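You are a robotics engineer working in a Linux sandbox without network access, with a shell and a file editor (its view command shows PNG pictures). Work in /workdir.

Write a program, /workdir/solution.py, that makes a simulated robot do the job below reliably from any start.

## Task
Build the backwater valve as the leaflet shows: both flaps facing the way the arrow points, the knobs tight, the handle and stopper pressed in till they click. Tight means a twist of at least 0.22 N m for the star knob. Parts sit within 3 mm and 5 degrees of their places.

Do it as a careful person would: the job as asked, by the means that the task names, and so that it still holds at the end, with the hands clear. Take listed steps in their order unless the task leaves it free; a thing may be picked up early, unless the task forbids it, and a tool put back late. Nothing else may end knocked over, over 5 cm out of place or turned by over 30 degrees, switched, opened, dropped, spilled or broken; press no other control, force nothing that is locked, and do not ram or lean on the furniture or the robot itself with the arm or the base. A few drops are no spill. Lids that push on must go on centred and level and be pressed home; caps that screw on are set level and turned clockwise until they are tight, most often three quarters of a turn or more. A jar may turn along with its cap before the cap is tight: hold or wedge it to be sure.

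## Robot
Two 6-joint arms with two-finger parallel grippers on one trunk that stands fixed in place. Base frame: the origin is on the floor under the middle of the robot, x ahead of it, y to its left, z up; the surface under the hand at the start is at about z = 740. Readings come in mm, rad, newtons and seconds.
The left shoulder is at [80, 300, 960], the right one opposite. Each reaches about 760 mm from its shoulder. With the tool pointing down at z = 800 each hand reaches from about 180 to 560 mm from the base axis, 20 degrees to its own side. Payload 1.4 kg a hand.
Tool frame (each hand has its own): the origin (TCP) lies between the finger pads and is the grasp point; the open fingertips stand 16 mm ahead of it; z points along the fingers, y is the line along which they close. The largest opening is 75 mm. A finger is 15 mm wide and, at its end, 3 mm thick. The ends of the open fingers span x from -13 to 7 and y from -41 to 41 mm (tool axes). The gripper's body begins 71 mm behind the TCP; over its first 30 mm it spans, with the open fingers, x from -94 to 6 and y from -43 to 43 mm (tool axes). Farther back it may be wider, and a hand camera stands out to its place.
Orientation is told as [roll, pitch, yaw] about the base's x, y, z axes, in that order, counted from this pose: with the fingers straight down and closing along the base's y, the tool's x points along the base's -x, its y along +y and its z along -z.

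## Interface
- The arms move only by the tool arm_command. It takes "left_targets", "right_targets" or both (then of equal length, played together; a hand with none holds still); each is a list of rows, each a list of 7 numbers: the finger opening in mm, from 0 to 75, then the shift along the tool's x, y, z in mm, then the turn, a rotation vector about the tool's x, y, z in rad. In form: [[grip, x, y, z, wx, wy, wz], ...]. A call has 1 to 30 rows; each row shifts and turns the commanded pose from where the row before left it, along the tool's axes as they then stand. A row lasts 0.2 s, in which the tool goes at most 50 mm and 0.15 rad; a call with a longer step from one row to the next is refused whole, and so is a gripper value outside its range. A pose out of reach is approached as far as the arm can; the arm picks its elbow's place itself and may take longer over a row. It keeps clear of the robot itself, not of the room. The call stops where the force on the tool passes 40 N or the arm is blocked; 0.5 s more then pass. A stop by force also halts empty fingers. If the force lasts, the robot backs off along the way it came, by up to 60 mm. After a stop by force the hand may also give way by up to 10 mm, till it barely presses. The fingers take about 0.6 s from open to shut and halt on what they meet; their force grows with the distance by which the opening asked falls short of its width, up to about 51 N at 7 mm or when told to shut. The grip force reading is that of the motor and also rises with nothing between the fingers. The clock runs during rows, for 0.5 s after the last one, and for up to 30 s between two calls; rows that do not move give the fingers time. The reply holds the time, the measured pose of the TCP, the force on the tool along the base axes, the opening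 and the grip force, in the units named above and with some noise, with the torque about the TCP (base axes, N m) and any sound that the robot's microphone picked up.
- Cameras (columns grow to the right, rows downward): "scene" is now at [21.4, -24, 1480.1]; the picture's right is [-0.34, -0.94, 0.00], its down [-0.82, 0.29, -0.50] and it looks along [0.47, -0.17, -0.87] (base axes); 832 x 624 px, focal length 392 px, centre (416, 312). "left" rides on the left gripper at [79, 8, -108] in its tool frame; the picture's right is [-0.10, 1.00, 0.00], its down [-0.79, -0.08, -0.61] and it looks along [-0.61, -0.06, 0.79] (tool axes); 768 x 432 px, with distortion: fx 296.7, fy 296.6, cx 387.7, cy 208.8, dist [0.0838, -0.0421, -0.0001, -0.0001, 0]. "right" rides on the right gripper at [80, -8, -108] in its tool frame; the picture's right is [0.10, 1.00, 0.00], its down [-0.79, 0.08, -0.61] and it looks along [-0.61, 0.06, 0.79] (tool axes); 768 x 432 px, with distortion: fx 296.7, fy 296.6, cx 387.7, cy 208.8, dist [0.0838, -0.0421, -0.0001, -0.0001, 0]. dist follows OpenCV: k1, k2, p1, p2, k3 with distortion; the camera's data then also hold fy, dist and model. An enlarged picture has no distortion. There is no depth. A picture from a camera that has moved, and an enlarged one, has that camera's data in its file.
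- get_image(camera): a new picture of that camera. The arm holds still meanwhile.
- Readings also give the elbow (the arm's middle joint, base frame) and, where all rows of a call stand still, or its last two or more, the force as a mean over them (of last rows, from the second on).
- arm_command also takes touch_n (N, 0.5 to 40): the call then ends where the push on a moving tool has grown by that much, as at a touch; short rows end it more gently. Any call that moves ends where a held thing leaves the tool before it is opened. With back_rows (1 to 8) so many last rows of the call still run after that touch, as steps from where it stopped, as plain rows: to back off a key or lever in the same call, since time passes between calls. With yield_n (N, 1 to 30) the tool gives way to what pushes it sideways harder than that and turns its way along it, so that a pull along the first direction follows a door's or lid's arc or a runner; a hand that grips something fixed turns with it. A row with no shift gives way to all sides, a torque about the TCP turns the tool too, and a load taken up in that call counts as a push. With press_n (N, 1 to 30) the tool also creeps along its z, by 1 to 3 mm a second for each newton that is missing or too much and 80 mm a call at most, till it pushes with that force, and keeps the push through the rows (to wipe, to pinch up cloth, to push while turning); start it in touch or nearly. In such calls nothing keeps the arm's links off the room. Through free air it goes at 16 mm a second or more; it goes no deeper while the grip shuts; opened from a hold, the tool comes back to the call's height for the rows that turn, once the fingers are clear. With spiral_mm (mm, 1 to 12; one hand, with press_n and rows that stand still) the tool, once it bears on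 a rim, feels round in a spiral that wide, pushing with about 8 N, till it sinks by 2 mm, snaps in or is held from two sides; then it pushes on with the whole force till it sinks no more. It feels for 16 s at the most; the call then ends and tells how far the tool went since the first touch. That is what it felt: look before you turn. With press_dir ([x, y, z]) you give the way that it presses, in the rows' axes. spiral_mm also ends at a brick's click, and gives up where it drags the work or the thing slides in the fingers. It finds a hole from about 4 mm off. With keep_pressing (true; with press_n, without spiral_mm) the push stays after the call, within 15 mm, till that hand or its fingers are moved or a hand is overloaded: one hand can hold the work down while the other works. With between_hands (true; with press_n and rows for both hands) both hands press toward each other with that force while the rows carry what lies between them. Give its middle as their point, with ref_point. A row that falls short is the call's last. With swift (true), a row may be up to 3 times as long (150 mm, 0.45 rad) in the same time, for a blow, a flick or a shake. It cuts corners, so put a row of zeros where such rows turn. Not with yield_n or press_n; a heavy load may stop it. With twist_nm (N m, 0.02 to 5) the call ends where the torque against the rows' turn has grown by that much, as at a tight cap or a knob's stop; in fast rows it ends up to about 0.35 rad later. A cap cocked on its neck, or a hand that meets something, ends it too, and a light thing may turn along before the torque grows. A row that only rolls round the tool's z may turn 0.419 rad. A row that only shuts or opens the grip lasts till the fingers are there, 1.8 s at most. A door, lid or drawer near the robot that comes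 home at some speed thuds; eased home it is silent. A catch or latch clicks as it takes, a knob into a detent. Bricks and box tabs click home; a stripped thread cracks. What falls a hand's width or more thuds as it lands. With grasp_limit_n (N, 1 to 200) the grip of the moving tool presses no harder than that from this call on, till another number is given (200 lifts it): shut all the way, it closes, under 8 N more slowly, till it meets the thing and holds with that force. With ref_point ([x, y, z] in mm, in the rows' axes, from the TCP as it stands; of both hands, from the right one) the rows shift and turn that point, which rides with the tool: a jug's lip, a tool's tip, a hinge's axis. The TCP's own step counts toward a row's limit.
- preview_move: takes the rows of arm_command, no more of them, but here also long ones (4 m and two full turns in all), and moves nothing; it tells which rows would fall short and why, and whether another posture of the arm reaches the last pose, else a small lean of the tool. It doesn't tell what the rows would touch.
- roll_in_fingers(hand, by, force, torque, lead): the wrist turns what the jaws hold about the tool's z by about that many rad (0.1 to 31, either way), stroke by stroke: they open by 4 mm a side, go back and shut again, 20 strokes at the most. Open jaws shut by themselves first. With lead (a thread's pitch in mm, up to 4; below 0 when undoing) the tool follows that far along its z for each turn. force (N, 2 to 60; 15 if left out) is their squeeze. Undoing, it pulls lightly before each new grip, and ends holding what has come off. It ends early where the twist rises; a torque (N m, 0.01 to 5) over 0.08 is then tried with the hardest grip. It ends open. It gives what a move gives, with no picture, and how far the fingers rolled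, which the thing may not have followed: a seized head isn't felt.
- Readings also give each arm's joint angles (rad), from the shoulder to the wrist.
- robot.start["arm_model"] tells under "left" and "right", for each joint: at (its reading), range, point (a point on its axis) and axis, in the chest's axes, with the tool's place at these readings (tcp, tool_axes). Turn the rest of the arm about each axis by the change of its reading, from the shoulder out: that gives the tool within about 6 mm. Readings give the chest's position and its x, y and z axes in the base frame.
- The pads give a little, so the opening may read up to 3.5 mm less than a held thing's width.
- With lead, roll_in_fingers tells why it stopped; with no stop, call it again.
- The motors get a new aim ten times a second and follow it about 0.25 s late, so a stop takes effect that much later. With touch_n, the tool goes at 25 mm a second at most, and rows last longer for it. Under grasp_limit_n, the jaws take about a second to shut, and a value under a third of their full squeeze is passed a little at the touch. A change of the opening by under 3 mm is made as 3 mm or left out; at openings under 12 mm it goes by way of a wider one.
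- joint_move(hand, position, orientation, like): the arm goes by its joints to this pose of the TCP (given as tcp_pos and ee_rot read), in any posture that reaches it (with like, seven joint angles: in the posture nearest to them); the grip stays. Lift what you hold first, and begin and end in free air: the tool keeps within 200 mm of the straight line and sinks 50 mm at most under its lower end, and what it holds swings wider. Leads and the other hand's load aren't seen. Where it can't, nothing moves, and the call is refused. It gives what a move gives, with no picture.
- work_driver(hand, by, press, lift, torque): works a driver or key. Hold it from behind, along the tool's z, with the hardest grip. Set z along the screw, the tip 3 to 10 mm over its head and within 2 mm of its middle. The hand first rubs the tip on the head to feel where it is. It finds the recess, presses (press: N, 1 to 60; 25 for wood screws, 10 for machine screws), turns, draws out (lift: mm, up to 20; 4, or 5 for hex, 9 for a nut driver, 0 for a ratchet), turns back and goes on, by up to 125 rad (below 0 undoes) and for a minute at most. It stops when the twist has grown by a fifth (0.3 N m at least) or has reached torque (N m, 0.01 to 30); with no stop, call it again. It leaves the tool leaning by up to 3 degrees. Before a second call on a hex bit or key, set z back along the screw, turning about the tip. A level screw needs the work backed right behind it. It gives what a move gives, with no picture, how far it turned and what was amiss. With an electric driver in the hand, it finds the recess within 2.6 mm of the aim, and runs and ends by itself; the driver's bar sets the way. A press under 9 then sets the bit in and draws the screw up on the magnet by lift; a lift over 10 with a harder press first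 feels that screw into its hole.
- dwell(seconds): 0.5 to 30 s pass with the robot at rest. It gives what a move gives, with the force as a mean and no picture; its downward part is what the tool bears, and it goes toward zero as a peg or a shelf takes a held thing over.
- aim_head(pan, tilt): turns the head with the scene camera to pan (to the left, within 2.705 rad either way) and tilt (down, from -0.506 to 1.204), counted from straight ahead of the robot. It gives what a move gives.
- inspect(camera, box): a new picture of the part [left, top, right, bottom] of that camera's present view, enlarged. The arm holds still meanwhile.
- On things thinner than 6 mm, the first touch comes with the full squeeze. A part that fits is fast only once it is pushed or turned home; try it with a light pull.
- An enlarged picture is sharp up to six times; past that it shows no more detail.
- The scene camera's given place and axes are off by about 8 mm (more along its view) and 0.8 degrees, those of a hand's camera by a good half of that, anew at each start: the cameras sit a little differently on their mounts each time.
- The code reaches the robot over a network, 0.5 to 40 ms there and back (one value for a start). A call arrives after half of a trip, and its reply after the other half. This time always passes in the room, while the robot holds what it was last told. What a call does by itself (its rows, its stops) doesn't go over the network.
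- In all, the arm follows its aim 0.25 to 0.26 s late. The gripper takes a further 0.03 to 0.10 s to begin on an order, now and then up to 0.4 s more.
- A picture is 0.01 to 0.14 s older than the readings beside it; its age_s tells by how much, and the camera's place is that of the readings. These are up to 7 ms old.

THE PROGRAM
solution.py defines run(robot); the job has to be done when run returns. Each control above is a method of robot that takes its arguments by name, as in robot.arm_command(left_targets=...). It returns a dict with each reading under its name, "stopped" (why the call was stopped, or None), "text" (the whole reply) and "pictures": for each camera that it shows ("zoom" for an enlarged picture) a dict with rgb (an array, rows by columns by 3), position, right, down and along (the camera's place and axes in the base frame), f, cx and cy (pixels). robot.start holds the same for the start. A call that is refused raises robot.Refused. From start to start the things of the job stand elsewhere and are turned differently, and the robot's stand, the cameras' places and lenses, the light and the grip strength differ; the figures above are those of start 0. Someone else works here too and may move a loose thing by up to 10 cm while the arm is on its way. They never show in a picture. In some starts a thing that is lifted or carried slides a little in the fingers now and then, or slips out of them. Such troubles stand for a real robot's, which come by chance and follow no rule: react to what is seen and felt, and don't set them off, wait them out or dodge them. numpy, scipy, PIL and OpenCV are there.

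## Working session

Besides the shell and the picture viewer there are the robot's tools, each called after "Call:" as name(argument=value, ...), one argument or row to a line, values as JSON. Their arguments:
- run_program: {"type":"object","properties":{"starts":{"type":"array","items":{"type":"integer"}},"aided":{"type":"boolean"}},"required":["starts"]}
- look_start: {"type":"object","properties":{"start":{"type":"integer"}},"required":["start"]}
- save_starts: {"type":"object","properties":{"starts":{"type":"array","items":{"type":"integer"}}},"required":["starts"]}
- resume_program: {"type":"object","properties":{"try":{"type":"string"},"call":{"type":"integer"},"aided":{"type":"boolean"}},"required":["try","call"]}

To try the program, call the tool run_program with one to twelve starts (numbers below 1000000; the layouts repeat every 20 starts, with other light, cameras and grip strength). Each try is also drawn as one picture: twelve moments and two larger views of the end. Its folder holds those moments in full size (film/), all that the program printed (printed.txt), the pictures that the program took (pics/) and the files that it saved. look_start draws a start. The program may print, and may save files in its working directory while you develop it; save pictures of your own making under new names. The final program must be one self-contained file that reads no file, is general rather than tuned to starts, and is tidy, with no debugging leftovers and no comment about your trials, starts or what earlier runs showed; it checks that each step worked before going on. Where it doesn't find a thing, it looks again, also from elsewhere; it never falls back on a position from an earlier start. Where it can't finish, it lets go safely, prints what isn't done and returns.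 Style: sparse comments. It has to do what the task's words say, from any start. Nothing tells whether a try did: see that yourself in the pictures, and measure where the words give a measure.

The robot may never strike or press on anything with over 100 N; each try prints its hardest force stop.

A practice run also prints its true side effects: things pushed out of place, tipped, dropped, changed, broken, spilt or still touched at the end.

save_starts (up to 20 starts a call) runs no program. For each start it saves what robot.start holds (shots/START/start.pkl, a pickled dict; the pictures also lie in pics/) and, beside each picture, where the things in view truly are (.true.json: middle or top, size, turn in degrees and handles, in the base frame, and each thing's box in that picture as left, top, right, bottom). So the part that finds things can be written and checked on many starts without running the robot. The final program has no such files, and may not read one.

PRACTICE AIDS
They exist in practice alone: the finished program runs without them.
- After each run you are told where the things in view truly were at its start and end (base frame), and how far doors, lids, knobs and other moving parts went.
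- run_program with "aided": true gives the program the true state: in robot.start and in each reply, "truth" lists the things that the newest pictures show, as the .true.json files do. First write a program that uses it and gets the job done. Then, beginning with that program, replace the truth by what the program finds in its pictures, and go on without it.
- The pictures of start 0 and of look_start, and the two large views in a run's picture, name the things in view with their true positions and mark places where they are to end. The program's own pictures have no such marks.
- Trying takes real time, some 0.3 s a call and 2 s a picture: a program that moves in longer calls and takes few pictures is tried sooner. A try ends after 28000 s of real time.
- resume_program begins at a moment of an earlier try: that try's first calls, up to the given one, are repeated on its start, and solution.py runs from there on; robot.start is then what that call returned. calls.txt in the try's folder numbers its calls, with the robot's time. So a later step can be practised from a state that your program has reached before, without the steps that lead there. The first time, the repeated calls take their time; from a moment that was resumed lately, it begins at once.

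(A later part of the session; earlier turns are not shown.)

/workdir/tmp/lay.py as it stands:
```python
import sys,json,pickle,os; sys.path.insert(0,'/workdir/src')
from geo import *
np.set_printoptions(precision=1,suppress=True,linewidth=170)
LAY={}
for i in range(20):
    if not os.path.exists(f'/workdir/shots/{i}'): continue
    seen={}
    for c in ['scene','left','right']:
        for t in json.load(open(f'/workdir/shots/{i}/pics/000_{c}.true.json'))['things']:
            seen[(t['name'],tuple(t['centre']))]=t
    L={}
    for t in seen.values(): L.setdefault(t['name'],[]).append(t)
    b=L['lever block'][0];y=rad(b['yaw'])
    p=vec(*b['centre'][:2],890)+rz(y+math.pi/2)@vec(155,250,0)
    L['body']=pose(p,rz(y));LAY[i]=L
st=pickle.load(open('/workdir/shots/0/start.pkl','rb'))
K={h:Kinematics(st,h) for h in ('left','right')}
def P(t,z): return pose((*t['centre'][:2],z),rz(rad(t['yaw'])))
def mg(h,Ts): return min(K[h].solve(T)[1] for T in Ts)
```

```bash
cd /workdir && (timeout 560 python3 tmp/plantest.py 0,2,4,13,1,3,5,6,8 > tmp/pt_a.txt 2>&1 &  timeout 560 python3 tmp/plantest.py 14,15,9,10,11,12,16,17,18,19 > tmp/pt_b.txt 2>&1; wait); cat tmp/pt_a.txt tmp/pt_b.txt | cut -c1-170
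```

```text
-- 0
  steel gate 5.4 2.5s Lw44([-3,0,123] 30) PASS t70 Rw6([0,-41,97] 60) put-90
  black gate 5.4 2.1s Lw44([-7,0,125] 90) PASS t101 Rw6([0,-41,97] 38) put-100
  gasket     0.2 0.7s Rw28([96,0,-2] 15) put8
  lid        0.0 0.1s Rw14([-3,9,18] 38) put3
  knob 1     0.6 1.3s Rw38([-1,0,12] 52) put11
  knob 2     0.1 0.3s Rw37([0,-2,11] 30) put11
  knob 3     0.3 0.7s Rw37([0,2,12] 52) put11
  knob 4     0.0 0.2s Rw37([1,4,8] 0) put11
  handle     0.7 0.3s Rw56([0,-2,46] 68) put-9
  stopper    0.0 4.2s Rw26([0,0,20] 15) put10
-- 2
  steel gate 5.4 2.8s Lw44([-3,0,123] 30) PASS t91 Rw6([0,-41,97] 60) put-90
  black gate 5.4 2.3s Lw44([-7,0,125] 90) PASS t101 Rw6([0,-41,97] 38) put-100
  gasket     0.2 0.3s Rw28([96,0,-1] 30) put8
  lid        2.7 0.5s Rw14([-3,-5,16] 23) lay[ 502. -451.] Rw14([-3,10,18] 45) put3
  knob 1     0.6 0.1s Lw37([-2,0,12] 52) put11
  knob 2     0.2 0.1s Rw37([-1,-1,12] 52) put11
  knob 3     0.1 0.1s Lw37([-2,2,10] 23) put11
  knob 4     0.1 0.1s Rw37([-3,-1,10] 15) put11
  handle     FAIL 5.1s pick 0 put 95
  stopper    0.1 1.2s Lw26([0,0,23] 52) put10
-- 4
  steel gate 6.4 2.9s Lw44([-3,0,123] 23) PASS t57 Rw6([0,41,97] 90) PASS t80 Lw14([0,5,116] 30) put-132
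  black gate 4.6 2.3s Lw14([0,-5,116] 30) PASS t75 Rw6([0,-41,97] 83) put-90
  gasket     0.2 0.2s Lw26([0,77,-1] 23) put8
  lid        5.5 0.5s Lw23([58,0,15] 30) lay[152. 790.] Lw14([-3,2,15] 8) put3
  knob 1     0.1 0.1s Lw37([-2,-1,10] 23) put11
  knob 2     0.1 0.2s Lw37([-2,-2,10] 23) put11
  knob 3     0.0 0.1s Lw37([4,0,8] 0) put11
  knob 4     0.0 0.1s Lw37([-3,-2,9] 8) put11
  handle     3.7 4.2s Lw11([0,-5,15] 82) lay[ 50. 745.] Lw56([0,-3,47] 75) put-9
  stopper    0.1 0.5s Lw26([0,0,23] 52) put10
-- 13
  steel gate 0.9 0.0s Lw6([0,-41,97] 8) put-132
  black gate 6.4 2.3s Lw44([-3,0,123] 30) PASS t53 Rw6([0,41,97] 90) PASS t80 Lw14([0,5,116] 30) put-132
  gasket     0.2 0.5s Lw28([-96,0,-3] 8) put8
  lid        0.0 0.0s Lw14([-3,7,17] 30) put3
  knob 1     0.1 0.7s Lw37([-3,2,8] 0) put11
  knob 2     1.9 2.9s Lw38([-1,0,12] 52) put11
  knob 3     0.2 0.9s Lw37([-2,0,12] 38) put11
  knob 4     0.0 0.1s Lw37([-3,-2,8] 0) put11
  handle     3.9 1.4s Lw11([0,-3,19] 150) lay[-22. 639.] Lw56([0,-3,47] 75) put-9
  stopper    0.0 7.0s Lw26([0,0,20] 15) put10
-- 1
  steel gate 5.5 2.6s Lw44([-7,0,125] 90) PASS t101 Rw6([0,-41,97] 38) put-100
  black gate 5.4 2.1s Lw44([-7,0,125] 90) PASS t101 Rw6([0,-41,97] 38) put-100
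  gasket     0.2 0.1s Rw28([96,0,1] 45) put8
  lid        0.1 0.0s Rw14([-3,11,18] 52) put3
  knob 1     FAIL 8.0s pick 424 put 0
  knob 2     0.2 0.1s Rw37([-1,1,12] 52) put11
  knob 3     0.1 0.1s Lw37([-2,0,11] 30) put11
  knob 4     0.1 0.2s Rw37([3,0,10] 15) put11
  handle     0.0 0.0s Rw56([0,3,42] 38) put-9
  stopper    0.1 1.3s Rw26([0,0,23] 52) put10
-- 3
  steel gate 6.4 2.6s Lw44([-6,0,125] 60) PASS t91 Rw6([0,-41,97] 60) put-90
  black gate 6.4 2.4s Lw44([-7,0,125] 90) PASS t101 Rw6([0,-41,97] 38) put-100
  gasket     0.2 0.2s Lw28([-96,0,0] 38) put8
  lid        0.5 0.0s Rw14([-3,10,18] 45) put3
  knob 1     0.2 0.1s Lw37([0,2,12] 52) put11
  knob 2     0.6 0.1s Rw37([0,1,12] 52) put11
  knob 3     0.1 0.1s Lw37([-2,-2,10] 23) put11
  knob 4     0.1 0.1s Rw37([-2,-1,10] 23) put11
  handle     1.3 0.1s Rw56([0,0,48] 82) put-9
  stopper    0.1 0.4s Rw26([0,0,23] 52) put10
-- 5
  steel gate 5.7 2.6s Lw44([-6,0,125] 52) PASS t91 Rw6([0,-41,97] 60) put-90
  black gate 5.4 2.2s Lw44([-7,0,125] 90) PASS t101 Rw6([0,-41,97] 38) put-100
  gasket     0.2 0.1s Lw28([-96,0,1] 45) put8
  lid        0.0 0.0s Rw14([-3,10,18] 45) put3
  knob 1     0.6 0.1s Lw37([0,-2,12] 52) put11
  knob 2     0.2 0.1s Rw37([1,-1,12] 52) put11
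  knob 3     0.1 0.1s Lw37([0,-3,10] 23) put11
  knob 4     0.1 0.1s Rw37([3,0,10] 15) put11
  handle     3.4 3.2s Rw56([0,-3,48] 105) lay[ 362. -466.] Rw56([0,-3,47] 75) put-9
  stopper    0.1 0.9s Lw26([0,0,23] 52) put10
-- 6
  steel gate 5.4 2.3s Lw44([-4,0,124] 38) PASS t70 Rw6([0,-41,97] 60) put-90
  black gate 5.4 2.7s Lw44([-7,0,125] 90) PASS t101 Rw6([0,-41,97] 38) put-100
  gasket     0.2 0.2s Rw28([96,0,1] 45) put8
  lid        3.4 0.5s Rw36([-64,0,17] 45) put3
  knob 1     FAIL 8.7s pick 418 put 0
  knob 2     0.2 0.2s Rw37([1,-1,12] 52) put11
  knob 3     0.1 0.1s Rw37([-2,0,11] 30) put11
  knob 4     0.1 0.1s Rw37([1,-3,10] 15) put11
  handle     3.6 2.2s Rw56([0,0,48] 120) lay[ 377. -196.] Rw56([0,-3,47] 75) put-9
  stopper    0.1 1.5s Rw26([0,0,22] 38) put10
-- 8
  steel gate 5.5 2.6s Lw44([-4,0,124] 38) PASS t91 Rw6([0,-41,97] 60) put-90
  black gate 5.4 2.2s Lw44([-7,0,125] 90) PASS t101 Rw6([0,-41,97] 38) put-100
  gasket     0.2 0.4s Lw28([-96,0,1] 45) put8
  lid        0.0 0.0s Rw14([-3,10,18] 45) put3
  knob 1     0.6 0.1s Lw37([1,1,12] 52) put11
  knob 2     0.2 0.1s Rw37([-1,1,12] 52) put11
  knob 3     0.1 0.1s Lw37([-2,2,10] 23) put11
  handle     3.4 8.4s Rw56([0,-3,48] 105) lay[ 536. -361.] Rw56([0,-3,48] 90) put-9
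  stopper    0.1 0.8s Lw26([0,0,23] 52) put10
-- 14
  steel gate 6.4 2.4s Lw44([-3,0,123] 30) PASS t53 Rw6([0,41,97] 90) PASS t80 Lw14([0,5,116] 30) put-132
  black gate 6.4 2.4s Lw44([-5,0,125] 45) PASS t57 Rw6([0,41,97] 90) PASS t80 Lw14([0,5,116] 30) put-132
  gasket     0.2 0.7s Lw28([96,0,-1] 23) put8
  lid        0.0 0.1s Lw14([-3,9,18] 38) put3
  knob 1     0.7 1.0s Lw38([1,1,12] 38) put11
  knob 2     0.1 0.3s Lw37([1,-1,12] 38) put11
  knob 3     0.0 0.1s Lw37([1,-4,8] 0) put11
  knob 4     0.0 0.1s Lw37([-3,3,8] 0) put11
  handle     0.9 0.4s Rw56([0,-3,47] 75) put-9
  stopper    0.1 1.8s Lw26([0,0,20] 15) put10
-- 15
  steel gate 0.0 0.1s Rw44([-5,0,125] 45) put-132
  black gate 6.4 2.2s Rw44([-6,0,125] 68) PASS t76 Lw6([0,41,97] 23) PASS t93 Rw14([0,9,118] 60) put-132
  gasket     0.2 0.7s Rw26([0,-77,-3] 8) put8
  lid        0.0 0.0s Rw14([-3,2,15] 8) put3
  knob 1     0.1 0.1s Rw37([3,0,10] 15) put11
  knob 2     0.1 0.6s Rw37([-2,0,12] 38) put11
  knob 3     FAIL 12.0s pick 0 put 600
  knob 4     0.0 0.2s Rw37([-3,-3,8] 0) put11
  handle     3.3 3.2s Rw56([0,-3,48] 98) lay[  34. -678.] Rw56([0,-2,46] 60) put-9
  stopper    0.0 6.2s Rw26([0,0,20] 15) put10
-- 9
  steel gate 5.2 2.2s Lw14([0,-10,118] 75) PASS t93 Rw6([0,-41,97] 45) put-100
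  black gate 5.4 2.2s Lw44([-7,0,125] 90) PASS t101 Rw6([0,-41,97] 38) put-100
  gasket     0.2 0.0s Lw28([-96,0,1] 45) put8
  lid        3.5 0.4s Rw36([-64,0,17] 45) put3
  knob 1     FAIL 8.5s pick 456 put 0
  knob 2     0.2 0.2s Rw37([0,-2,12] 52) put11
  knob 3     0.1 0.1s Lw37([0,-2,11] 30) put11
  knob 4     0.1 0.1s Rw37([1,-3,10] 15) put11
  handle     3.3 3.5s Rw56([0,-3,48] 98) lay[ 421. -435.] Rw56([0,-3,47] 75) put-9
  stopper    0.1 1.3s Rw26([0,0,23] 52) put10
-- 10
  steel gate 4.3 2.4s Lw14([0,-10,118] 75) PASS t93 Rw6([0,-41,97] 45) put-100
  black gate 5.4 2.2s Lw44([-7,0,125] 90) PASS t101 Rw6([0,-41,97] 38) put-100
  gasket     0.2 0.1s Lw28([-96,0,1] 45) put8
  lid        3.4 0.4s Rw14([-3,-5,16] 23) lay[ 524. -506.] Rw14([-3,10,18] 45) put3
  knob 1     0.6 0.1s Lw37([-1,1,12] 52) put11
  knob 2     0.2 0.1s Rw37([-1,-1,12] 52) put11
  knob 3     0.1 0.1s Rw37([-2,0,12] 38) put11
  knob 4     0.1 0.1s Rw37([1,-3,10] 15) put11
  handle     0.7 0.1s Rw56([0,-3,47] 75) put-9
  stopper    0.1 0.6s Rw26([0,0,23] 52) put10
-- 11
  steel gate 5.7 2.3s Lw44([-6,0,125] 52) PASS t91 Rw6([0,-41,97] 60) put-90
  black gate 6.4 2.4s Lw44([-7,0,125] 90) PASS t101 Rw6([0,-41,97] 38) put-100
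  gasket     0.2 0.1s Lw28([-96,0,0] 38) put8
  lid        0.0 0.0s Rw14([-3,11,18] 52) put3
  knob 1     0.2 0.2s Lw37([1,1,12] 52) put11
  knob 2     0.6 0.1s Rw37([0,1,12] 52) put11
  knob 3     0.1 0.1s Lw37([-2,-2,10] 23) put11
  knob 4     0.1 0.1s Rw37([0,2,11] 30) put11
  handle     3.3 5.0s Rw56([0,-3,50] 98) lay[ 356. -566.] Rw56([0,-3,47] 75) put-9
  stopper    0.1 0.5s Rw26([0,0,23] 52) put10
-- 12
  steel gate 0.3 0.0s Lw14([0,10,118] 75) put-122
  black gate 0.7 0.1s Lw14([0,10,118] 75) put-122
  gasket     0.2 0.0s Lw28([-96,0,1] 45) put8
  lid        2.9 0.4s Rw14([-3,-2,15] 8) lay[ 501. -564.] Rw14([-3,10,18] 45) put3
  knob 1     FAIL 8.5s pick 680 put 0
  knob 2     0.2 0.2s Rw37([0,-2,12] 52) put11
  knob 3     0.1 0.1s Lw37([0,-2,11] 30) put11
  knob 4     0.1 0.1s Rw37([3,0,10] 15) put11
  handle     3.6 2.9s Rw56([0,0,49] 75) lay[ 408. -503.] Rw56([0,-3,47] 75) put-9
  stopper    0.1 1.0s Rw26([0,0,23] 52) put10
-- 16
  steel gate 5.5 2.3s Lw44([-5,0,125] 45) PASS t70 Rw6([0,-41,97] 60) put-90
  black gate 6.4 2.7s Lw44([-7,0,125] 90) PASS t101 Rw6([0,-41,97] 38) put-100
  gasket     0.2 0.2s Lw28([-96,0,0] 38) put8
  lid        0.3 0.0s Rw14([-3,11,18] 52) put3
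  knob 1     0.2 0.1s Lw37([-2,0,12] 52) put11
  knob 2     0.6 0.1s Rw37([1,1,12] 52) put11
  knob 3     0.1 0.1s Lw37([-2,-2,10] 23) put11
  knob 4     0.1 0.1s Rw37([-2,-2,10] 23) put11
  handle     3.7 2.9s Rw11([0,-5,17] 120) lay[ 400. -414.] Rw56([0,-3,47] 75) put-9
  stopper    0.1 0.4s Rw26([0,0,23] 52) put10
-- 17
  steel gate 5.4 2.3s Lw44([-4,0,124] 38) PASS t91 Rw6([0,-41,97] 60) put-90
  black gate 5.4 2.4s Lw44([-7,0,125] 90) PASS t101 Rw6([0,-41,97] 38) put-100
  gasket     0.2 0.1s Lw28([-96,0,1] 45) put8
  lid        0.0 0.0s Rw14([-3,10,18] 45) put3
  knob 1     0.6 0.1s Lw37([0,-2,12] 52) put11
  knob 2     0.2 0.1s Rw37([1,1,12] 52) put11
  knob 3     0.1 0.1s Lw37([-2,2,10] 23) put11
  knob 4     0.1 0.1s Rw37([1,-3,10] 15) put11
  handle     2.1 0.1s Rw56([0,0,48] 82) put-9
  stopper    0.1 0.9s Rw26([0,0,23] 52) put10
-- 18
  steel gate 5.5 2.5s Lw44([-7,0,125] 90) PASS t101 Rw6([0,-41,97] 38) put-100
  black gate 5.4 2.1s Lw44([-7,0,125] 90) PASS t101 Rw6([0,-41,97] 38) put-100
  gasket     0.2 0.1s Rw28([96,0,1] 45) put8
  lid        5.0 0.4s Rw36([-64,0,15] 30) lay[ 597. -551.] Rw14([-3,10,18] 45) put3
  knob 1     FAIL 8.6s pick 349 put 0
  knob 2     0.2 0.2s Rw37([1,1,12] 52) put11
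  knob 3     0.1 0.1s Rw37([-2,0,12] 38) put11
  handle     3.4 6.1s Lw56([0,-2,51] 112) lay[409. 431.] Lw56([0,-3,48] 90) put-9
  stopper    0.1 1.1s Rw26([0,0,23] 52) put10
-- 19
  steel gate 5.7 2.2s Lw44([-5,0,125] 45) PASS t70 Rw6([0,-41,97] 60) put-90
  black gate 6.4 2.5s Lw44([-7,0,125] 90) PASS t101 Rw6([0,-41,97] 38) put-100
  gasket     0.2 0.1s Lw28([-96,0,0] 38) put8
  lid        0.0 0.0s Rw14([-3,11,18] 52) put3
  knob 1     0.2 0.1s Lw37([1,-1,12] 52) put11
  knob 2     0.6 0.1s Rw37([1,-1,12] 52) put11
  knob 3     0.1 0.1s Lw37([0,-3,10] 23) put11
  knob 4     0.1 0.1s Rw37([-2,-2,10] 23) put11
  handle     3.9 3.4s Rw56([0,0,49] 60) lay[427.  60.] Lw56([0,-3,47] 75) put-9
  stopper    0.1 1.2s Lw26([0,0,23] 52) put10
```

```bash
cd /workdir && cat src/parts.py src/hand.py; cat tmp/lay.py
```

```text
# ---------------------------------------------------------------- the parts

TABLE, FLANGE = 740.0, 890.0
STUDS = [(-97.0, 77.0), (97.0, 77.0), (-97.0, -77.0), (97.0, -77.0)]
STUD_TOP, FLOOR, SLOTS = 20.0, -132.0, (-45.0, 25.0)
TEST, LOCK, BOSS_TOP, BAR = -64.0, 58.0, 20.0, -3.0
FIFTH, LOBE_AT, LOBE = 2 * math.pi / 5, 14.15, 5.5
ALONG_X = pose(R=ry(math.pi / 2))


def frame_boxes(shape, inner, outer, z0, z1):
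    (a, b), (c, d) = inner, outer
    for box in ((-c, c, b, d), (-c, c, -d, -b), (-c, -a, -d, d), (a, c, -d, d)):
        shape.box(*box, z0, z1, False)
    return shape


def flow_marks():
    """What tells the body's ends apart: the arrow on each side and the slots."""
    s = Shape()
    arrow = ((-40, -92), (-40, -105), (12, -105), (12, -115), (43, -98.5), (12, -82), (12, -92))
    for side in (-1, 1):
        s.path([(x, side * 68.2, z) for x, z in arrow], closed=True)
        for slot, x in itertools.product(SLOTS, (-8.2, -3.3, 3.3, 8.2)):
            s.path([(slot + x, side * 55, FLOOR), (slot + x, side * 55, -20)])
    return frame_boxes(frame_boxes(s, (80, 63), (112, 92), -7.5, 0), (80, 63), (85, 68), -140, -1)


def body_shape():
    """Origin in the middle of the flange's top, x along the flow."""
    s = frame_boxes(frame_boxes(Shape(), (80, 63), (112, 92), -7.5, 0), (80, 63), (85, 68), -140, -1)
    rim = rectangle(-111.85, 111.85, -91.85, 91.85)
    s.loop(rim, 0).loop(rim, -7.4).loop(rectangle(-80, 80, -63, 63), 0)
    s.box(-149, 149, -79, 79, -150, -140, False).loop(rectangle(-149, 149, -79, 79), -149.5)
    for x, y in STUDS:
        s.drum(x, y, 3.9, 0, 18.5, rings=()).ring(x, y, 3, 19.6)
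    for x, y in rectangle(-85.2, 85.2, -68, 68):
        s.path([(x, y, -140), (x, y, -8)])
    return s.drum(76, 0, 55, 85, 165, ALONG_X, (1,)).drum(76, 0, 64, -165, -85, ALONG_X, (), False)


def lid_shape():
    s = Shape().box(-111.8, 111.8, -91.8, 91.8, 0.3, 8).box(BAR - 6.6, BAR + 6.6, -43.8, 43.8, 8, 35)
    for x, y in STUDS:
        s.ring(x, y, 4.75, 8)
    s.drum(TEST, 0, 17.7, 8, BOSS_TOP - 0.4).ring(TEST, 0, 12.1, BOSS_TOP - 0.4)
    return s.drum(LOCK, 0, 11.6, 8, BOSS_TOP - 0.4).ring(LOCK, 0, 5.7, BOSS_TOP - 0.4)


def lid_marks():
    """What tells the lid's ends apart."""
    s = lid_shape()
    s.lines = [(a, b) for a, b in s.lines if a[2] > 19 and b[2] > 19 and a[2] < 21]
    return s


def gasket_shape():
    s = frame_boxes(Shape(), (82, 64), (110, 90), 0, 3)
    for z in (0, 3):
        s.loop(rectangle(-110, 110, -90, 90), z).loop(rectangle(-82, 82, -64, 64), z)
    for x, y in STUDS:
        s.ring(x, y, 4.55, 3)
    return s


def gate_shape():
    """Origin in the middle of the lower edge, x to the flap's side."""
    plate = [(0, -59.2), (0, 59.2), (-3, 62.2), (-116.7, 62.2), (-116.7, -62.2), (-3, -62.2)]
    s = Shape().loop(plate, -3, ALONG_X).loop(plate, 3, ALONG_X).solid(plate, -3, 3, ALONG_X).ring(-56, 0, 44, -3, ALONG_X)
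    s.box(-6.3, 6.3, -21.7, 21.7, 111.4, 130.3).box(3, 11.5, -15.8, 15.8, 99.6, 108.9, False)
    s.loop(rectangle(-108.9, -99.6, -15.8, 15.8), 11.5, ALONG_X)
    return s.drum(-58, 0, 48.5, 3, 6.6, ALONG_X, (1,), False).drum(-58, 0, 19.8, 6.6, 9.6, ALONG_X, (1,), False)


def gate_marks():
    """What tells a gate's faces apart."""
    s = gate_shape()
    s.lines = [(a, b) for a, b in s.lines if max(abs(a[1]), abs(b[1])) < 55 and max(a[2], b[2]) < 110]
    return s


def knob_shape():
    """A lobe lies along x."""
    a = np.arange(60) * math.pi / 30
    star = (16.8 + 2.45 * np.cos(5 * a))[:, None] * np.c_[np.cos(a), np.sin(a)]
    s = Shape().loop(star * 1.005, 25.1).loop(star * 0.99, 12.35).drum(0, 0, 8.85, 0, 12.35, rings=(0,))
    for k in range(5):
        s.solid(np.r_[[(0, 0)], star[np.arange(-6, 7, 2) + 12 * k] * 0.98], 12.5, 24.9)
        s.drum(LOBE_AT, 0, LOBE, 13.4, 24.1, pose(R=rz(k * FIFTH)), ())
    return s


def handle_shape():
    """Origin at the end of the shaft, the bar along x."""
    return Shape().drum(0, 0, 5.4, 0, 31, rings=(0,)).drum(0, 0, 11, 31, 39).box(-26.7, 26.7, -7.4, 7.4, 40.2, 56.7)


def stopper_shape():
    s = Shape().drum(0, 0, 11.9, 0, 11.5, rings=(0,)).drum(0, 0, 17.5, 11.5, 14.1)
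    return s.drum(0, 0, 12.9, 14.1, 30.5, rings=(1,)).ring(0, 0, 11.4, 32)


def rack_shape():
    s = Shape().box(-60, 60, -70, 70, 0, 10)
    for x, dx, y in itertools.product((-35, 35), (-9, 9), (-61.5, 61.5)):
        s.box(x + dx - 5, x + dx + 5, y - 8.5, y + 8.5, 10, 45, False)
    return s


def leaflet_shape():
    board = [(-210, -96, 0), (210, -96, 0), (210, 38, 265), (-210, 38, 265)]
    return Shape().path(board, closed=True).hull(board + [(-210, 97, 0), (210, 97, 0)])


BODY, LID, GASKET, GATE, KNOB = body_shape(), lid_shape(), gasket_shape(), gate_shape(), knob_shape()
HANDLE, STOPPER, RACK, LEAFLET = handle_shape(), stopper_shape(), rack_shape(), leaflet_shape()
BLOCK = Shape().box(-35, 35, -35, 35, 0, 34).ring(0, 0, 7, 34)
REST = Shape().box(-65, -55, -88, 88, 0, 16, False).box(55, 65, -88, 88, 0, 16, False).box(-55, 55, -10, 10, 0, 16, False)

# A rest is a way of lying on the bench, with the turn after which it looks the same; marks tell like ends apart.
Sort = collections.namedtuple("Sort", "shape colour area support rests marks", defaults=[None])


def rest(shape, period, R=np.eye(3), level=TABLE):
    middle, lowest = R @ sum(shape.bounds) / 2, (np.concatenate(shape.corners) @ R[2]).min()
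    return pose((-middle[0], -middle[1], level - lowest), R), rad(period)


def tipped(shape, *tilts):
    return [rest(shape, 360, ry(-rad(tilt))) for tilt in tilts]


GATE_SORT = Sort(GATE, "other", 14000, 0.5, [rest(GATE, 360, ry(rad(2)), TABLE + 10)] + tipped(GATE, 88, -93), gate_marks())
KNOB_SORT = Sort(KNOB, "dark", 1100, 0.58, [rest(KNOB, 72), rest(KNOB, 72, rx(math.pi))] + tipped(KNOB, 59, 90))
BODY_SORT = Sort(BODY, "orange", 60000, 0.55, [(pose((0, 0, FLANGE)), 2 * math.pi)], flow_marks())
GATES, KNOBS = ["steel gate", "black gate"], [f"knob {k + 1}" for k in range(4)]
SORTS = {
    "leaflet": Sort(LEAFLET, "white", 90000, 0.45, [rest(LEAFLET, 140)]),
    "lid": Sort(LID, "orange", 36000, 0.55, [rest(LID, 360)], lid_marks()),
    "gasket": Sort(GASKET, "dark", 17000, 0.55, [rest(GASKET, 180, level=TABLE + 16), rest(GASKET, 180)]),
    **dict.fromkeys(GATES, GATE_SORT),
    **dict.fromkeys(KNOBS, KNOB_SORT),
    "handle": Sort(HANDLE, "red", 1200, 0.52, [rest(HANDLE, 360, rx(rad(98))), rest(HANDLE, 180), rest(HANDLE, 180, rx(math.pi))]),
    "stopper": Sort(STOPPER, "yellow", 1000, 0.55, [rest(STOPPER, 0), rest(STOPPER, 0, rx(math.pi))] + tipped(STOPPER, 64, 106)),
    "block": Sort(BLOCK, "other", 500, 0.62, [rest(BLOCK, 90)]),
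}


# ---------------------------------------------------------------- the hands

FINGER_LEVELS = [(16, -5, 2.8), (13, -9, 3.2), (-17, -30, 6.3), (-34, -41, 13.2), (-46, -50, 19), (-52, -60, 25), (-62, -92, 27)]
OPEN = 75.0
TIPS = vec(0, 0, 12)
CAMERA_SIDE = {"left": 8.0, "right": -8.0}


@functools.lru_cache(None)
def hand_shape(hand, opening):
    """In tool axes; with no hand named, without the camera."""
    s = Shape()
    for side in (-1, 1):
        for levels in (FINGER_LEVELS[:3], FINGER_LEVELS[2:5], FINGER_LEVELS[4:]):
            s.hull([(x, side * (opening / 2 + y), z) for z, back, thick in levels for x in (back, 6.5) for y in (0, thick)])
    wide = max(opening / 2 + 27, 45)
    s.box(-94, 10, -wide, wide, -80, -60, False).box(-95, 12, -44.5, 44.5, -101, -80, False)
    s.solid(circle(-44, 0, 32, 12), -205, -100)
    if hand:
        y = CAMERA_SIDE[hand]
        s.hull([(x, y + d, z + e) for x, z in ((-15, -135), (88, -121)) for d in (-7, 7) for e in (-7, 7)])
        s.hull(list(itertools.product((-13, 13), repeat=3)), pose((89, y, -120), ry(-0.657)))
    z = np.arange(16.0, -18, -3)
    back, thick = (np.interp(-z, [-level[0] for level in FINGER_LEVELS], [level[k] for level in FINGER_LEVELS]) for k in (1, 2))
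    rim = np.r_[np.c_[back, thick, z], np.c_[0 * z + 6.5, thick, z], [(x, 2.8, 16) for x in (-2, 1, 4)]]
    s.cloud = np.concatenate([s.cloud] + [(rim * (1, k, 1) + (0, opening / 2, 0)) * (1, side, 1) for k in (0, 1) for side in (-1, 1)])
    return s


def finger_outline():
    """The open fingers' edges as the hand's own camera sees them."""
    s, half = Shape(), OPEN / 2
    for side in (-1, 1):
        inner = [(4.2, 15.5), (-7.5, 14), (-12.8, 8), (-19.5, 0), (-25.2, -10), (-31.8, -20), (-40.6, -34)]
        outer = [(3.9, 3.1, 15), (5.4, 3.3, 8), (5.9, 4.4, 0), (5.9, 6.1, -10), (7.9, 6.2, -17), (7.9, 10, -26), (7.9, 14.9, -38)]
        s.path([(x, side * half, z) for x, z in inner]).path([(x, side * (half + y), z) for x, y, z in outer])
        for _ in range(8):
            s.path([(4.2, side * (half + 0.6), 16), (4.2, side * (half + 2), 16)])
    s.corners.append(np.reshape(s.lines, (-1, 3)))
    return s


def link_balls(joints):
    """Balls (centre, radius) that cover the elbow, the forearm, the wrist and its motor."""
    _, elbow, forearm, pitch, wrist, motor = joints
    return np.c_[np.r_[np.linspace(forearm, pitch, 8), [elbow, (pitch + wrist) / 2, wrist, motor]], [42] * 7 + [44, 52, 36, 33, 41]]


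def link_shape(joints):
    s = Shape()
    for a, b, r in zip(joints, joints[1:], (58, 55, 48, 45, 44)):
        s.hull([p + r * unit(vec(*d)) for p in (a, b) for d in itertools.product((-1, 0, 1), repeat=3) if sum(map(abs, d)) in (1, 3)])
    return s
import sys,json,pickle,os; sys.path.insert(0,'/workdir/src')
from geo import *
np.set_printoptions(precision=1,suppress=True,linewidth=170)
LAY={}
for i in range(20):
    if not os.path.exists(f'/workdir/shots/{i}'): continue
    seen={}
    for c in ['scene','left','right']:
        for t in json.load(open(f'/workdir/shots/{i}/pics/000_{c}.true.json'))['things']:
            seen[(t['name'],tuple(t['centre']))]=t
    L={}
    for t in seen.values(): L.setdefault(t['name'],[]).append(t)
    b=L['lever block'][0];y=rad(b['yaw'])
    p=vec(*b['centre'][:2],890)+rz(y+math.pi/2)@vec(155,250,0)
    L['body']=pose(p,rz(y));LAY[i]=L
st=pickle.load(open('/workdir/shots/0/start.pkl','rb'))
K={h:Kinematics(st,h) for h in ('left','right')}
def P(t,z): return pose((*t['centre'][:2],z),rz(rad(t['yaw'])))
def mg(h,Ts): return min(K[h].solve(T)[1] for T in Ts)
```

```bash
cd /workdir && cat src/vis.py
```

```text
# ---------------------------------------------------------------- shapes

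class Shape:
    """A thing as convex solids (for sight lines and clearance) and the edges that a camera can see on it."""

    def __init__(self):
        self.solids, self.corners, self.lines, self.tubes = [], [], [], []

    def hull(self, points, frame=None):
        p = np.asarray(points, float) if frame is None else apply(frame, points)
        self.solids.append(np.unique(ConvexHull(p).equations.round(6), axis=0))
        self.corners.append(p)
        return self

    def solid(self, outline, z0, z1, frame=None):
        return self.hull([(x, y, z) for x, y in outline for z in (z0, z1)], frame)

    def path(self, points, frame=None, closed=False):
        p = np.asarray(points, float) if frame is None else apply(frame, points)
        self.lines += list(zip(p, np.roll(p, -1, 0)))[:len(p) - (not closed)]
        return self

    def loop(self, outline, z, frame=None):
        return self.path(np.c_[outline, np.full(len(outline), z)], frame, True)

    def box(self, x0, x1, y0, y1, z0, z1, edges=True):
        o = rectangle(x0, x1, y0, y1)
        if edges:
            self.loop(o, z0).loop(o, z1)
            for x, y in o:
                self.path([(x, y, z0), (x, y, z1)])
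        return self.solid(o, z0, z1)

    def ring(self, x, y, r, z, frame=None):
        return self.loop(circle(x, y, r * 1.002, 40), z, frame)

    def drum(self, x, y, r, z0, z1, frame=None, rings=(0, 1), sides=True):
        for k in rings:
            self.ring(x, y, r, (z0, z1)[k], frame)
        if sides:
            ends = np.array([(x, y, z0), (x, y, z1)], float)
            self.tubes.append((*(ends if frame is None else apply(frame, ends)), r))
        return self.solid(circle(x, y, r, 12), z0, z1, frame)

    def add(self, other, T=np.eye(4), edges=True):
        self.solids += [s @ inv(T) for s in other.solids]
        self.corners += [apply(T, p) for p in other.corners]
        if edges:
            self.lines += [(apply(T, a), apply(T, b)) for a, b in other.lines]
            self.tubes += [(apply(T, a), apply(T, b), r) for a, b, r in other.tubes]
        return self

    def planes(self):
        return np.concatenate(self.solids), np.cumsum([0] + [len(s) for s in self.solids[:-1]])

    def cloud(self):
        """Points about a centimetre apart all over the surface."""
        points = list(self.corners)
        for p in self.corners:
            for tri in p[ConvexHull(p).simplices]:
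                n = int(np.linalg.norm(tri - np.roll(tri, 1, 0), axis=1).max() / 6) + 1
                points.append(np.array([(i, j, n - i - j) for i in range(n + 1) for j in range(n + 1 - i)]) @ tri / n)
        points, corners = np.concatenate(points), sum(map(len, self.corners))
        points = points[np.union1d(np.unique(np.floor(points / 12), axis=0, return_index=True)[1], range(corners))]
        return points[self.distance(points) > -1]

    def bounds(self):
        p = np.concatenate(self.corners)
        return p.min(0), p.max(0)

    def distance(self, P):
        planes, first = self.planes
        return np.maximum.reduceat(P @ planes[:, :3].T + planes[:, 3], first, axis=1).min(1)

    def clearance(self, P, radius=0.0, within=60.0):
        low, high = self.bounds
        near = np.maximum(low - P, P - high).max(1) < within + radius
        return min(within, (self.distance(P[near]) - (radius * np.ones(len(P)))[near]).min()) if near.any() else within

    def hides(self, P, eye, grow=-0.4):
        hidden = np.zeros(len(P), bool)
        if not self.solids:
            return hidden
        low, high = self.bounds
        rays = P - eye
        near = (np.linalg.norm(np.cross(rays, (low + high) / 2 - eye), axis=1)
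                < (np.linalg.norm(high - low) / 2 + 8) * np.linalg.norm(rays, axis=1))
        if near.any():
            planes, first = self.planes
            a = P[near] @ planes[:, :3].T + (planes[:, 3] - grow)
            slope = planes[:, :3] @ eye + (planes[:, 3] - grow) - a
            slope[np.abs(slope) < 1e-9] = 1e-9
            t = -a / slope
            enter = np.maximum.reduceat(np.where(slope < 0, t, 0.0), first, axis=1)
            leave = np.minimum.reduceat(np.where(slope > 0, t, 1.0), first, axis=1)
            hidden[near] = (np.maximum(enter, 0) < np.minimum(leave, 1)).any(1)
        return hidden

    def segments(self, eye):
        lines = list(self.lines)
        for a, b, r in self.tubes:
            axis = unit(b - a)
            v = eye - a - axis * ((eye - a) @ axis)
            c = r / np.linalg.norm(v)
            if c < 1:
                for s in (-1, 1):
                    o = r * (c * unit(v) + s * math.sqrt(1 - c * c) * np.cross(axis, unit(v)))
                    lines.append((a + o, b + o))
        return np.array(lines)

    def samples(self, eye, step):
        """Points and directions along the edges seen from eye, step apart in angle."""
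        L = self.segments(eye)
        D = L[:, 1] - L[:, 0]
        ray = L.mean(1) - eye
        total = np.r_[0, np.cumsum(np.linalg.norm(np.cross(D, ray), axis=1) / (ray * ray).sum(1) + 1e-9)]
        at = np.arange(step / 2, total[-1], max(step, total[-1] / 2500))
        k = np.searchsorted(total, at) - 1
        P = L[k, 0] + D[k] * ((at - total[k]) / (total[k + 1] - total[k]))[:, None]
        seen = ~self.hides(P, eye)
        return P[seen], (D / np.linalg.norm(D, axis=1)[:, None])[k][seen]


def rectangle(x0, x1, y0, y1):
    return np.array([(x0, y0), (x1, y0), (x1, y1), (x0, y1)], float)


def circle(x, y, r, n):
    a = np.arange(n) * 2 * math.pi / n
    return np.c_[x + r * np.cos(a), y + r * np.sin(a)]


# ---------------------------------------------------------------- pictures and edge fitting

AT_REST = (10, 10, 0.4, 0.004, 0.004, 0.1)


def camera_pose(picture):
    u, _, vt = np.linalg.svd(np.c_[picture["right"], picture["down"], picture["along"]])
    return pose(picture["position"], u @ vt)


def colour_masks(rgb):
    """The parts' colours, told against the wood of the bench."""
    c, wood = np.log(cv2.GaussianBlur(rgb.astype(np.float32), (0, 0), 0.8) + 12), vec(0.18, 0.34, 5.4)
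    tint = np.stack([c[..., 0] - c[..., 1], c[..., 1] - c[..., 2], c.max(2)], -1)
    near = (np.abs(tint - wood) < (0.13, 0.17, 0.3)).all(2)
    redder, yellower, lighter = np.moveaxis(tint - (np.median(tint[near], 0) if near.mean() > 0.02 else wood), 2, 0)
    wood = (np.abs(redder) < 0.12) & (np.abs(yellower) < 0.15) & (lighter > -0.45)
    return {"wood": wood, "other": ~wood,
            "dark": (redder < 0.25) & (lighter < -0.55) & (yellower < np.clip(-0.4 - 0.55 * lighter, -0.1, 0.3)),
            "red": (redder > 0.4) & (yellower < 0.45 * redder - 0.22) & (lighter > -1.1),
            "orange": (redder > 0.12) & (yellower > -0.25) & (yellower < redder + 0.3) & ((lighter > -0.35) | (redder > 0.45)),
            "yellow": (yellower > np.maximum(0.3, 2 * redder + 0.2)) & (lighter > -0.8),
            "white": (yellower < -0.13) & (redder < 0.02) & (lighter > -0.4)}


def patches(mask, opening=3):
    """The pixels of each connected patch."""
    labels = ndimage.label(cv2.morphologyEx(mask.astype(np.uint8), cv2.MORPH_OPEN, np.ones((opening, opening))))[0]
    return [(np.argwhere(labels[box] == k + 1) + [s.start for s in box])[:, ::-1] for k, box in enumerate(ndimage.find_objects(labels))]


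class View:
    """A picture without distortion, the camera's pose, and what stands in the way."""

    def __init__(self, picture, T=None):
        self.T = camera_pose(picture) if T is None else T
        self.f, self.c = float(picture["f"]), vec(picture["cx"], picture["cy"]) - 0.5
        self.rgb = np.ascontiguousarray(picture["rgb"])
        self.size = vec(*self.rgb.shape[1::-1])
        if picture.get("dist") is not None:
            K = np.array([[self.f, 0, self.c[0]], [0, picture["fy"], self.c[1]], [0, 0, 1]])
            self.rgb = cv2.undistort(self.rgb, K, np.array(picture["dist"], float), None, K * [[1], [1], [1]])
            self.free = cv2.undistort(np.full(self.rgb.shape[:2], 255, np.uint8), K, np.array(picture["dist"], float)) > 250
        else:
            self.free = np.ones(self.rgb.shape[:2], bool)
        tone = np.log(cv2.GaussianBlur(self.rgb.astype(np.float32), (0, 0), 0.8) + 25.0)
        self.tone = (tone @ np.array([[0.5, 0.9, 0.5], [0.5, -0.9, 0.5], [0.3, 0, -1.0]])).astype(np.float32)
        self.blocks, self.maps = {}, {}

    def without(self, *names):
        view = copy.copy(self)
        view.blocks = {name: block for name, block in self.blocks.items() if name not in names}
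        return view

    def project(self, P):
        Q = apply(inv(self.T), P)
        return self.c + self.f * Q[..., :2] / np.maximum(Q[..., 2:], 1e-3)

    def ray(self, uv):
        uv = np.asarray(uv, float)
        return np.concatenate([(uv - self.c) / self.f, np.ones(uv.shape[:-1] + (1,))], -1) @ self.T[:3, :3].T

    def on_plane(self, uv, z):
        d = self.ray(uv)
        return self.T[:3, 3] + d * (z - self.T[2, 3]) / d[..., 2:]

    def inside(self, uv, border=3):
        return ((uv > border) & (uv < self.size - 1 - border)).all(-1)

    def sees(self, P):
        uv = self.project(P)
        ok = self.inside(uv) & (apply(inv(self.T), P)[:, 2] > 15)
        ok[ok] = self.free[uv[ok, 1].astype(int), uv[ok, 0].astype(int)]
        for shape, T, grow in self.blocks.values():
            ok[ok] = ~shape.hides(apply(inv(T), P[ok]), apply(inv(T), self.T[:3, 3]), grow)
        return ok

    def edges_of(self, shape, T, spacing=5.0):
        P, D = shape.samples(apply(inv(T), self.T[:3, 3]), spacing / self.f)
        W = apply(T, P)
        ok = self.sees(W)
        P, W, D = P[ok], W[ok], D[ok] @ T[:3, :3].T
        uv = self.project(W)
        along = self.project(W + 0.1 * D) - uv
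        along /= np.linalg.norm(along, axis=1)[:, None] + 1e-12
        return P, uv, along[:, ::-1] * (1, -1)

    def pixels(self, point, mm):
        return mm * self.f / np.linalg.norm(point - self.T[:3, 3])

    def doubt(self, W):
        """Variance (px) to give each edge point for the errors that neighbouring points share."""
        return len(W) / 30 * (0.1 + self.pixels(W.mean(0), 0.15) ** 2)

    def information(self, shape, T, centre):
        """What this view would tell about the shape's pose."""
        P, _, normal = self.edges_of(shape, T, 4.0)
        if len(P) < 12:
            return np.zeros((6, 6))
        J = jacobian(self, apply(T, P), normal, centre)
        return J.T @ J / (1 + self.doubt(apply(T, P)))

    def pick(self, image, uv):
        m = uv.astype(np.float32)
        return cv2.remap(image, m[..., 0], m[..., 1], cv2.INTER_LINEAR, borderMode=cv2.BORDER_REPLICATE)

    def nearness(self, radius):
        """For eight directions, at half size: how strong an edge of that direction lies within about radius pixels."""
        if 0 not in self.maps:
            gx, gy = (cv2.Sobel(self.tone, cv2.CV_32F, k, 1 - k, ksize=3) / 4 for k in (1, 0))
            c, s = (cv2.GaussianBlur(m.sum(2), (0, 0), 1.2) for m in (gx * gx - gy * gy, 2 * gx * gy))
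            size, angle = strength(1.2 * np.sqrt(np.hypot(c, s))), np.arctan2(s, c) / 2
            self.maps[0] = [cv2.dilate(size * (np.abs(wrap(angle - k * math.pi / 8, math.pi)) < 0.3), np.ones((2, 2)), anchor=(0, 0))[::2, ::2]
                            for k in range(8)]
        if radius not in self.maps:
            disc = cv2.getStructuringElement(cv2.MORPH_ELLIPSE, (radius // 3 * 2 + 1,) * 2)
            maps = [cv2.GaussianBlur(cv2.dilate(m, disc), (0, 0), radius / 4) for m in self.maps[0]]
            self.maps[radius] = np.array([m - 0.7 * cv2.GaussianBlur(m, (0, 0), 2 * radius) for m in maps])
        return self.maps[radius]

    def colour(self, name):
        if name not in self.maps:
            self.maps.update(colour_masks(self.rgb))
        return self.maps[name]

    def share(self, shape, T, colour):
        """How much of the shape is in sight, and how much of that has this colour."""
        W = apply(T, shape.cloud)
        seen = self.sees(W)
        u, v = self.project(W[seen]).round().astype(int).T
        return seen.mean(), cv2.dilate(self.colour(colour).astype(np.uint8), np.ones((5, 5)))[v, u].sum() / max(len(u), 1)

    def floor(self, z):
        """Where every fourth pixel meets this level, and whether nothing known hides that point."""
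        uv = np.stack(np.meshgrid(*(np.arange(1.5, n, 4) for n in self.size)), -1)
        W, seen = self.on_plane(uv, z), self.ray(uv)[..., 2] < -0.05
        seen[seen] = self.sees(W[seen])
        return W, seen

    def whole(self, mask):
        return cv2.resize(mask.astype(np.uint8), None, fx=4, fy=4, interpolation=cv2.INTER_NEAREST)[:int(self.size[1]), :int(self.size[0])] > 0

    def contrast(self, uv, normal, reach):
        """Colour change across each edge point, at whole pixel offsets from -reach to reach."""
        line = uv[:, None] + normal[:, None] * np.arange(-reach - 1, reach + 2)[None, :, None]
        side = (normal[:, ::-1] * (1, -1))[:, None]
        tone = sum(self.pick(self.tone, line + side * s) for s in (-1.5, 0, 1.5)) / 3
        return np.linalg.norm(tone[:, 2:] - tone[:, :-2], axis=2)


def strength(g):
    return g * g / (g * g + 0.1 ** 2)


def jacobian(view, W, normal, centre):
    R = view.T[:3, :3]
    Q = (W - view.T[:3, 3]) @ R
    g = (np.c_[normal, -(normal * Q[:, :2]).sum(1) / Q[:, 2]] * (view.f / Q[:, 2:])) @ R.T
    return np.c_[g, np.cross(W - centre, g)]


class Fit:
    def __init__(self, T, support=0.0, count=0, info=np.zeros((6, 6)), centre=np.zeros(3)):
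        self.T, self.support, self.count, self.info, self.centre = T, support, count, info, centre

    def spread(self):
        """Covariance (mm, rad) of the pose about its centre."""
        return np.linalg.inv(self.info + np.diag([1e-4] * 3 + [1.0] * 3))


def stiffness(sizes, R=np.eye(3)):
    """The information matrix for errors of these sizes along and about the axes R; a matrix stays as it is."""
    A, sizes = np.kron(np.eye(2), R), np.asarray(sizes, float)
    return sizes if sizes.ndim == 2 else A @ np.diag(1 / sizes ** 2) @ A.T


def fit_edges(shape, T, views, loose, reach=12, centre=None, prior=None, spacing=5.0):
    """Moves the shape till its edges lie on those in the views; loose is how far it may be off from the prior."""
    centre = T[:3, 3].copy() if centre is None else centre
    prior = T if prior is None else prior
    stiff, anchor = stiffness(loose), apply(inv(T), centre)
    for width in [r for r in (40, 28, 18, 12, 8, 5, 3) if r <= reach] + [3]:
        found = []
        for view in views:
            P, uv, normal = view.edges_of(shape, T, spacing)
            if len(P):
                g = view.contrast(uv, normal, width + 1)
                a, b, c = g[:, :-2], g[:, 1:-1], g[:, 2:]
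                score = np.where((b >= a) & (b > c), strength(b) * np.sqrt(b / (g.max(1, keepdims=True) + 1e-6)), 0)
                at = np.arange(-width, width + 1) + np.clip(0.5 * (a - c) / np.minimum(a - 2 * b + c, -1e-6), -0.5, 0.5)
                found.append((view, P, normal, (uv * normal).sum(1)[:, None] + at, score))
        if sum(len(f[1]) for f in found) < 12:
            return Fit(T)
        for sigma in width * vec(0.7, 0.5, 0.35, 0.25):
            centre = apply(T, anchor)
            info, pull, good = np.zeros((6, 6)), np.zeros(6), []
            for view, P, normal, at, score in found:
                W = apply(T, P)
                off = at - (view.project(W) * normal).sum(1)[:, None]
                like = score * np.exp(-0.5 * (off / sigma) ** 2)
                w = like / (like.sum(1, keepdims=True) + 0.1) / (4 * sigma * sigma + view.doubt(W))
                J = jacobian(view, W, normal, centre)
                info += J.T @ (J * w.sum(1)[:, None])
                pull += J.T @ (w * off).sum(1)
                good.append((score * np.exp(-0.5 * (off / 1.5) ** 2)).max(1))
            T = twisted(T, np.linalg.solve(info + stiff, pull + stiff @ twist_between(T, prior, centre)), centre)
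    good = np.concatenate(good)
    return Fit(T, float(good.mean()), len(good), info, centre)


def edge_score(maps, u, v, normal):
    direction = np.round(np.arctan2(normal[:, 1], normal[:, 0]) * 8 / math.pi).astype(int) % 8
    u, v = (np.clip(c / 2 + 0.25, 0, n - 1).astype(int) for c, n in ((u, maps.shape[2]), (v, maps.shape[1])))
    return maps[direction, v, u].mean(-1)


def likely_poses(shape, T, view, stiff, centre, keep):
    """Twists of the shape, within what stiff allows, that bring its edges near those in the picture."""
    P, uv, normal = view.edges_of(shape, T, 5.0)
    if len(P) < 12:
        return []
    pick, rng = np.linspace(0, len(P) - 1, min(len(P), 160)).astype(int), np.random.default_rng(0)
    W, uv, normal = apply(T, P[pick]), uv[pick], normal[pick]
    Ju, Jv, J = (jacobian(view, W, n, centre) for n in (np.tile((1.0, 0), (len(W), 1)), np.tile((0, 1.0), (len(W), 1)), normal))
    metric, spread = J.T @ J / len(J), np.linalg.inv(stiff)
    sizes = np.sqrt(np.abs(np.linalg.eigvals(spread @ metric)))
    radius = next((r for r in (2, 3, 4, 6, 8, 12) if np.prod(np.maximum(2.5 * sizes / r, 1)) < 500), 16)

    def scores(x):
        return edge_score(view.nearness(radius), uv[:, 0] + x @ Ju.T, uv[:, 1] + x @ Jv.T, normal) - 0.004 * ((x @ stiff) * x).sum(-1)

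    def distinct(x, count):
        x, chosen = x[np.argsort(-scores(x))[:400]], []
        while len(x) and len(chosen) < count:
            chosen.append(x[0])
            x = x[(((x - x[0]) @ metric) * (x - x[0])).sum(1) > 1.5 * radius ** 2]
        return np.array(chosen)

    x = distinct(np.r_[np.zeros((1, 6)), 1.25 * rng.normal(size=(5000, 6)) @ np.linalg.cholesky(spread).T], 16)
    for radius in [r for r in (16, 12, 8, 6, 4, 3, 3, 2) if r <= radius]:
        near = x[:, None] + rng.normal(size=(len(x), 100, 6)) @ np.linalg.cholesky(np.linalg.inv(2 * stiff + 4 * metric / radius ** 2)).T
        near[:, 0] = x
        x = near[np.arange(len(x)), scores(near).argmax(1)]
    return distinct(x, keep)


def find_edges(shape, T, views, loose, centre=None, keep=3, spacing=5.0):
    """The best of the fits that begin at the likely poses in the first view."""
    centre, stiff = apply(T, sum(shape.bounds) / 2) if centre is None else centre, stiffness(loose)
    fits = [fit_edges(shape, twisted(T, x, centre), views, stiff, 8, centre + x[:3], T, spacing)
            for x in likely_poses(shape, T, views[0], stiff, centre, keep)]

    def merit(fit):
        x = twist_between(T, fit.T, centre)
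        return fit.support - 0.004 * x @ stiff @ x

    return max(fits, key=merit, default=Fit(T, centre=centre))


def sweep(shape, rests, view, seen, centre, radius, keep=5):
    """Tries a shape's rests at all turns and places within the radius, against the pixels seen; returns the best fits."""
    size, scale = np.linalg.norm((shape.bounds[1] - shape.bounds[0])[:2]) / 2, view.pixels(centre, 1.0)
    reach = next((r for r in (2, 3, 4, 6, 8, 12) if 11 * r > max(radius, 0.8 * size) * scale), 16)
    step, bare = reach / scale, view.without(*view.blocks)
    grid = vec(*itertools.product(range(-30, 31), range(-30, 31), [0])) * step
    grid, maps, found = grid[np.linalg.norm(grid, axis=1) <= radius + step / 2], view.nearness(reach) * seen[::2, ::2], []
    facing = math.atan2(*(centre - view.T[:3, 3])[1::-1]) - math.pi / 2
    middle = sum(shape.bounds) / 2
    for rest, period in rests:
        under = view.on_plane(view.project(centre), apply(rest, middle)[2]) * (1, 1, 0)
        for yaw in np.linspace(-period / 2, period / 2, int(period * size / step / 1.2) + 1, endpoint=False):
            T = pose(under, rz(facing + yaw)) @ rest
            P, _, normal = bare.edges_of(shape, T, 3.0)
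            if len(P) > 11:
                some = np.linspace(0, len(P) - 1, min(len(P), 120)).astype(int)
                score = edge_score(maps, *np.moveaxis(view.project(apply(T, P[some]) + grid[:, None]), 2, 0), normal[some])
                found.append((score.max(), shifted(T, grid[score.argmax()])))
    chosen, corners = [], np.concatenate(shape.corners)
    for _, T in sorted(found, key=lambda f: -f[0]):
        if len(chosen) < keep and all(np.abs(apply(T, corners) - apply(other, corners)).max() > 2.5 * step for other in chosen):
            chosen.append(T)
    fits = [fit_edges(shape, T, [view], AT_REST, min(12, 2 * reach), apply(T, middle), spacing=3) for T in chosen]
    return sorted(fits, key=lambda fit: -fit.support)
```

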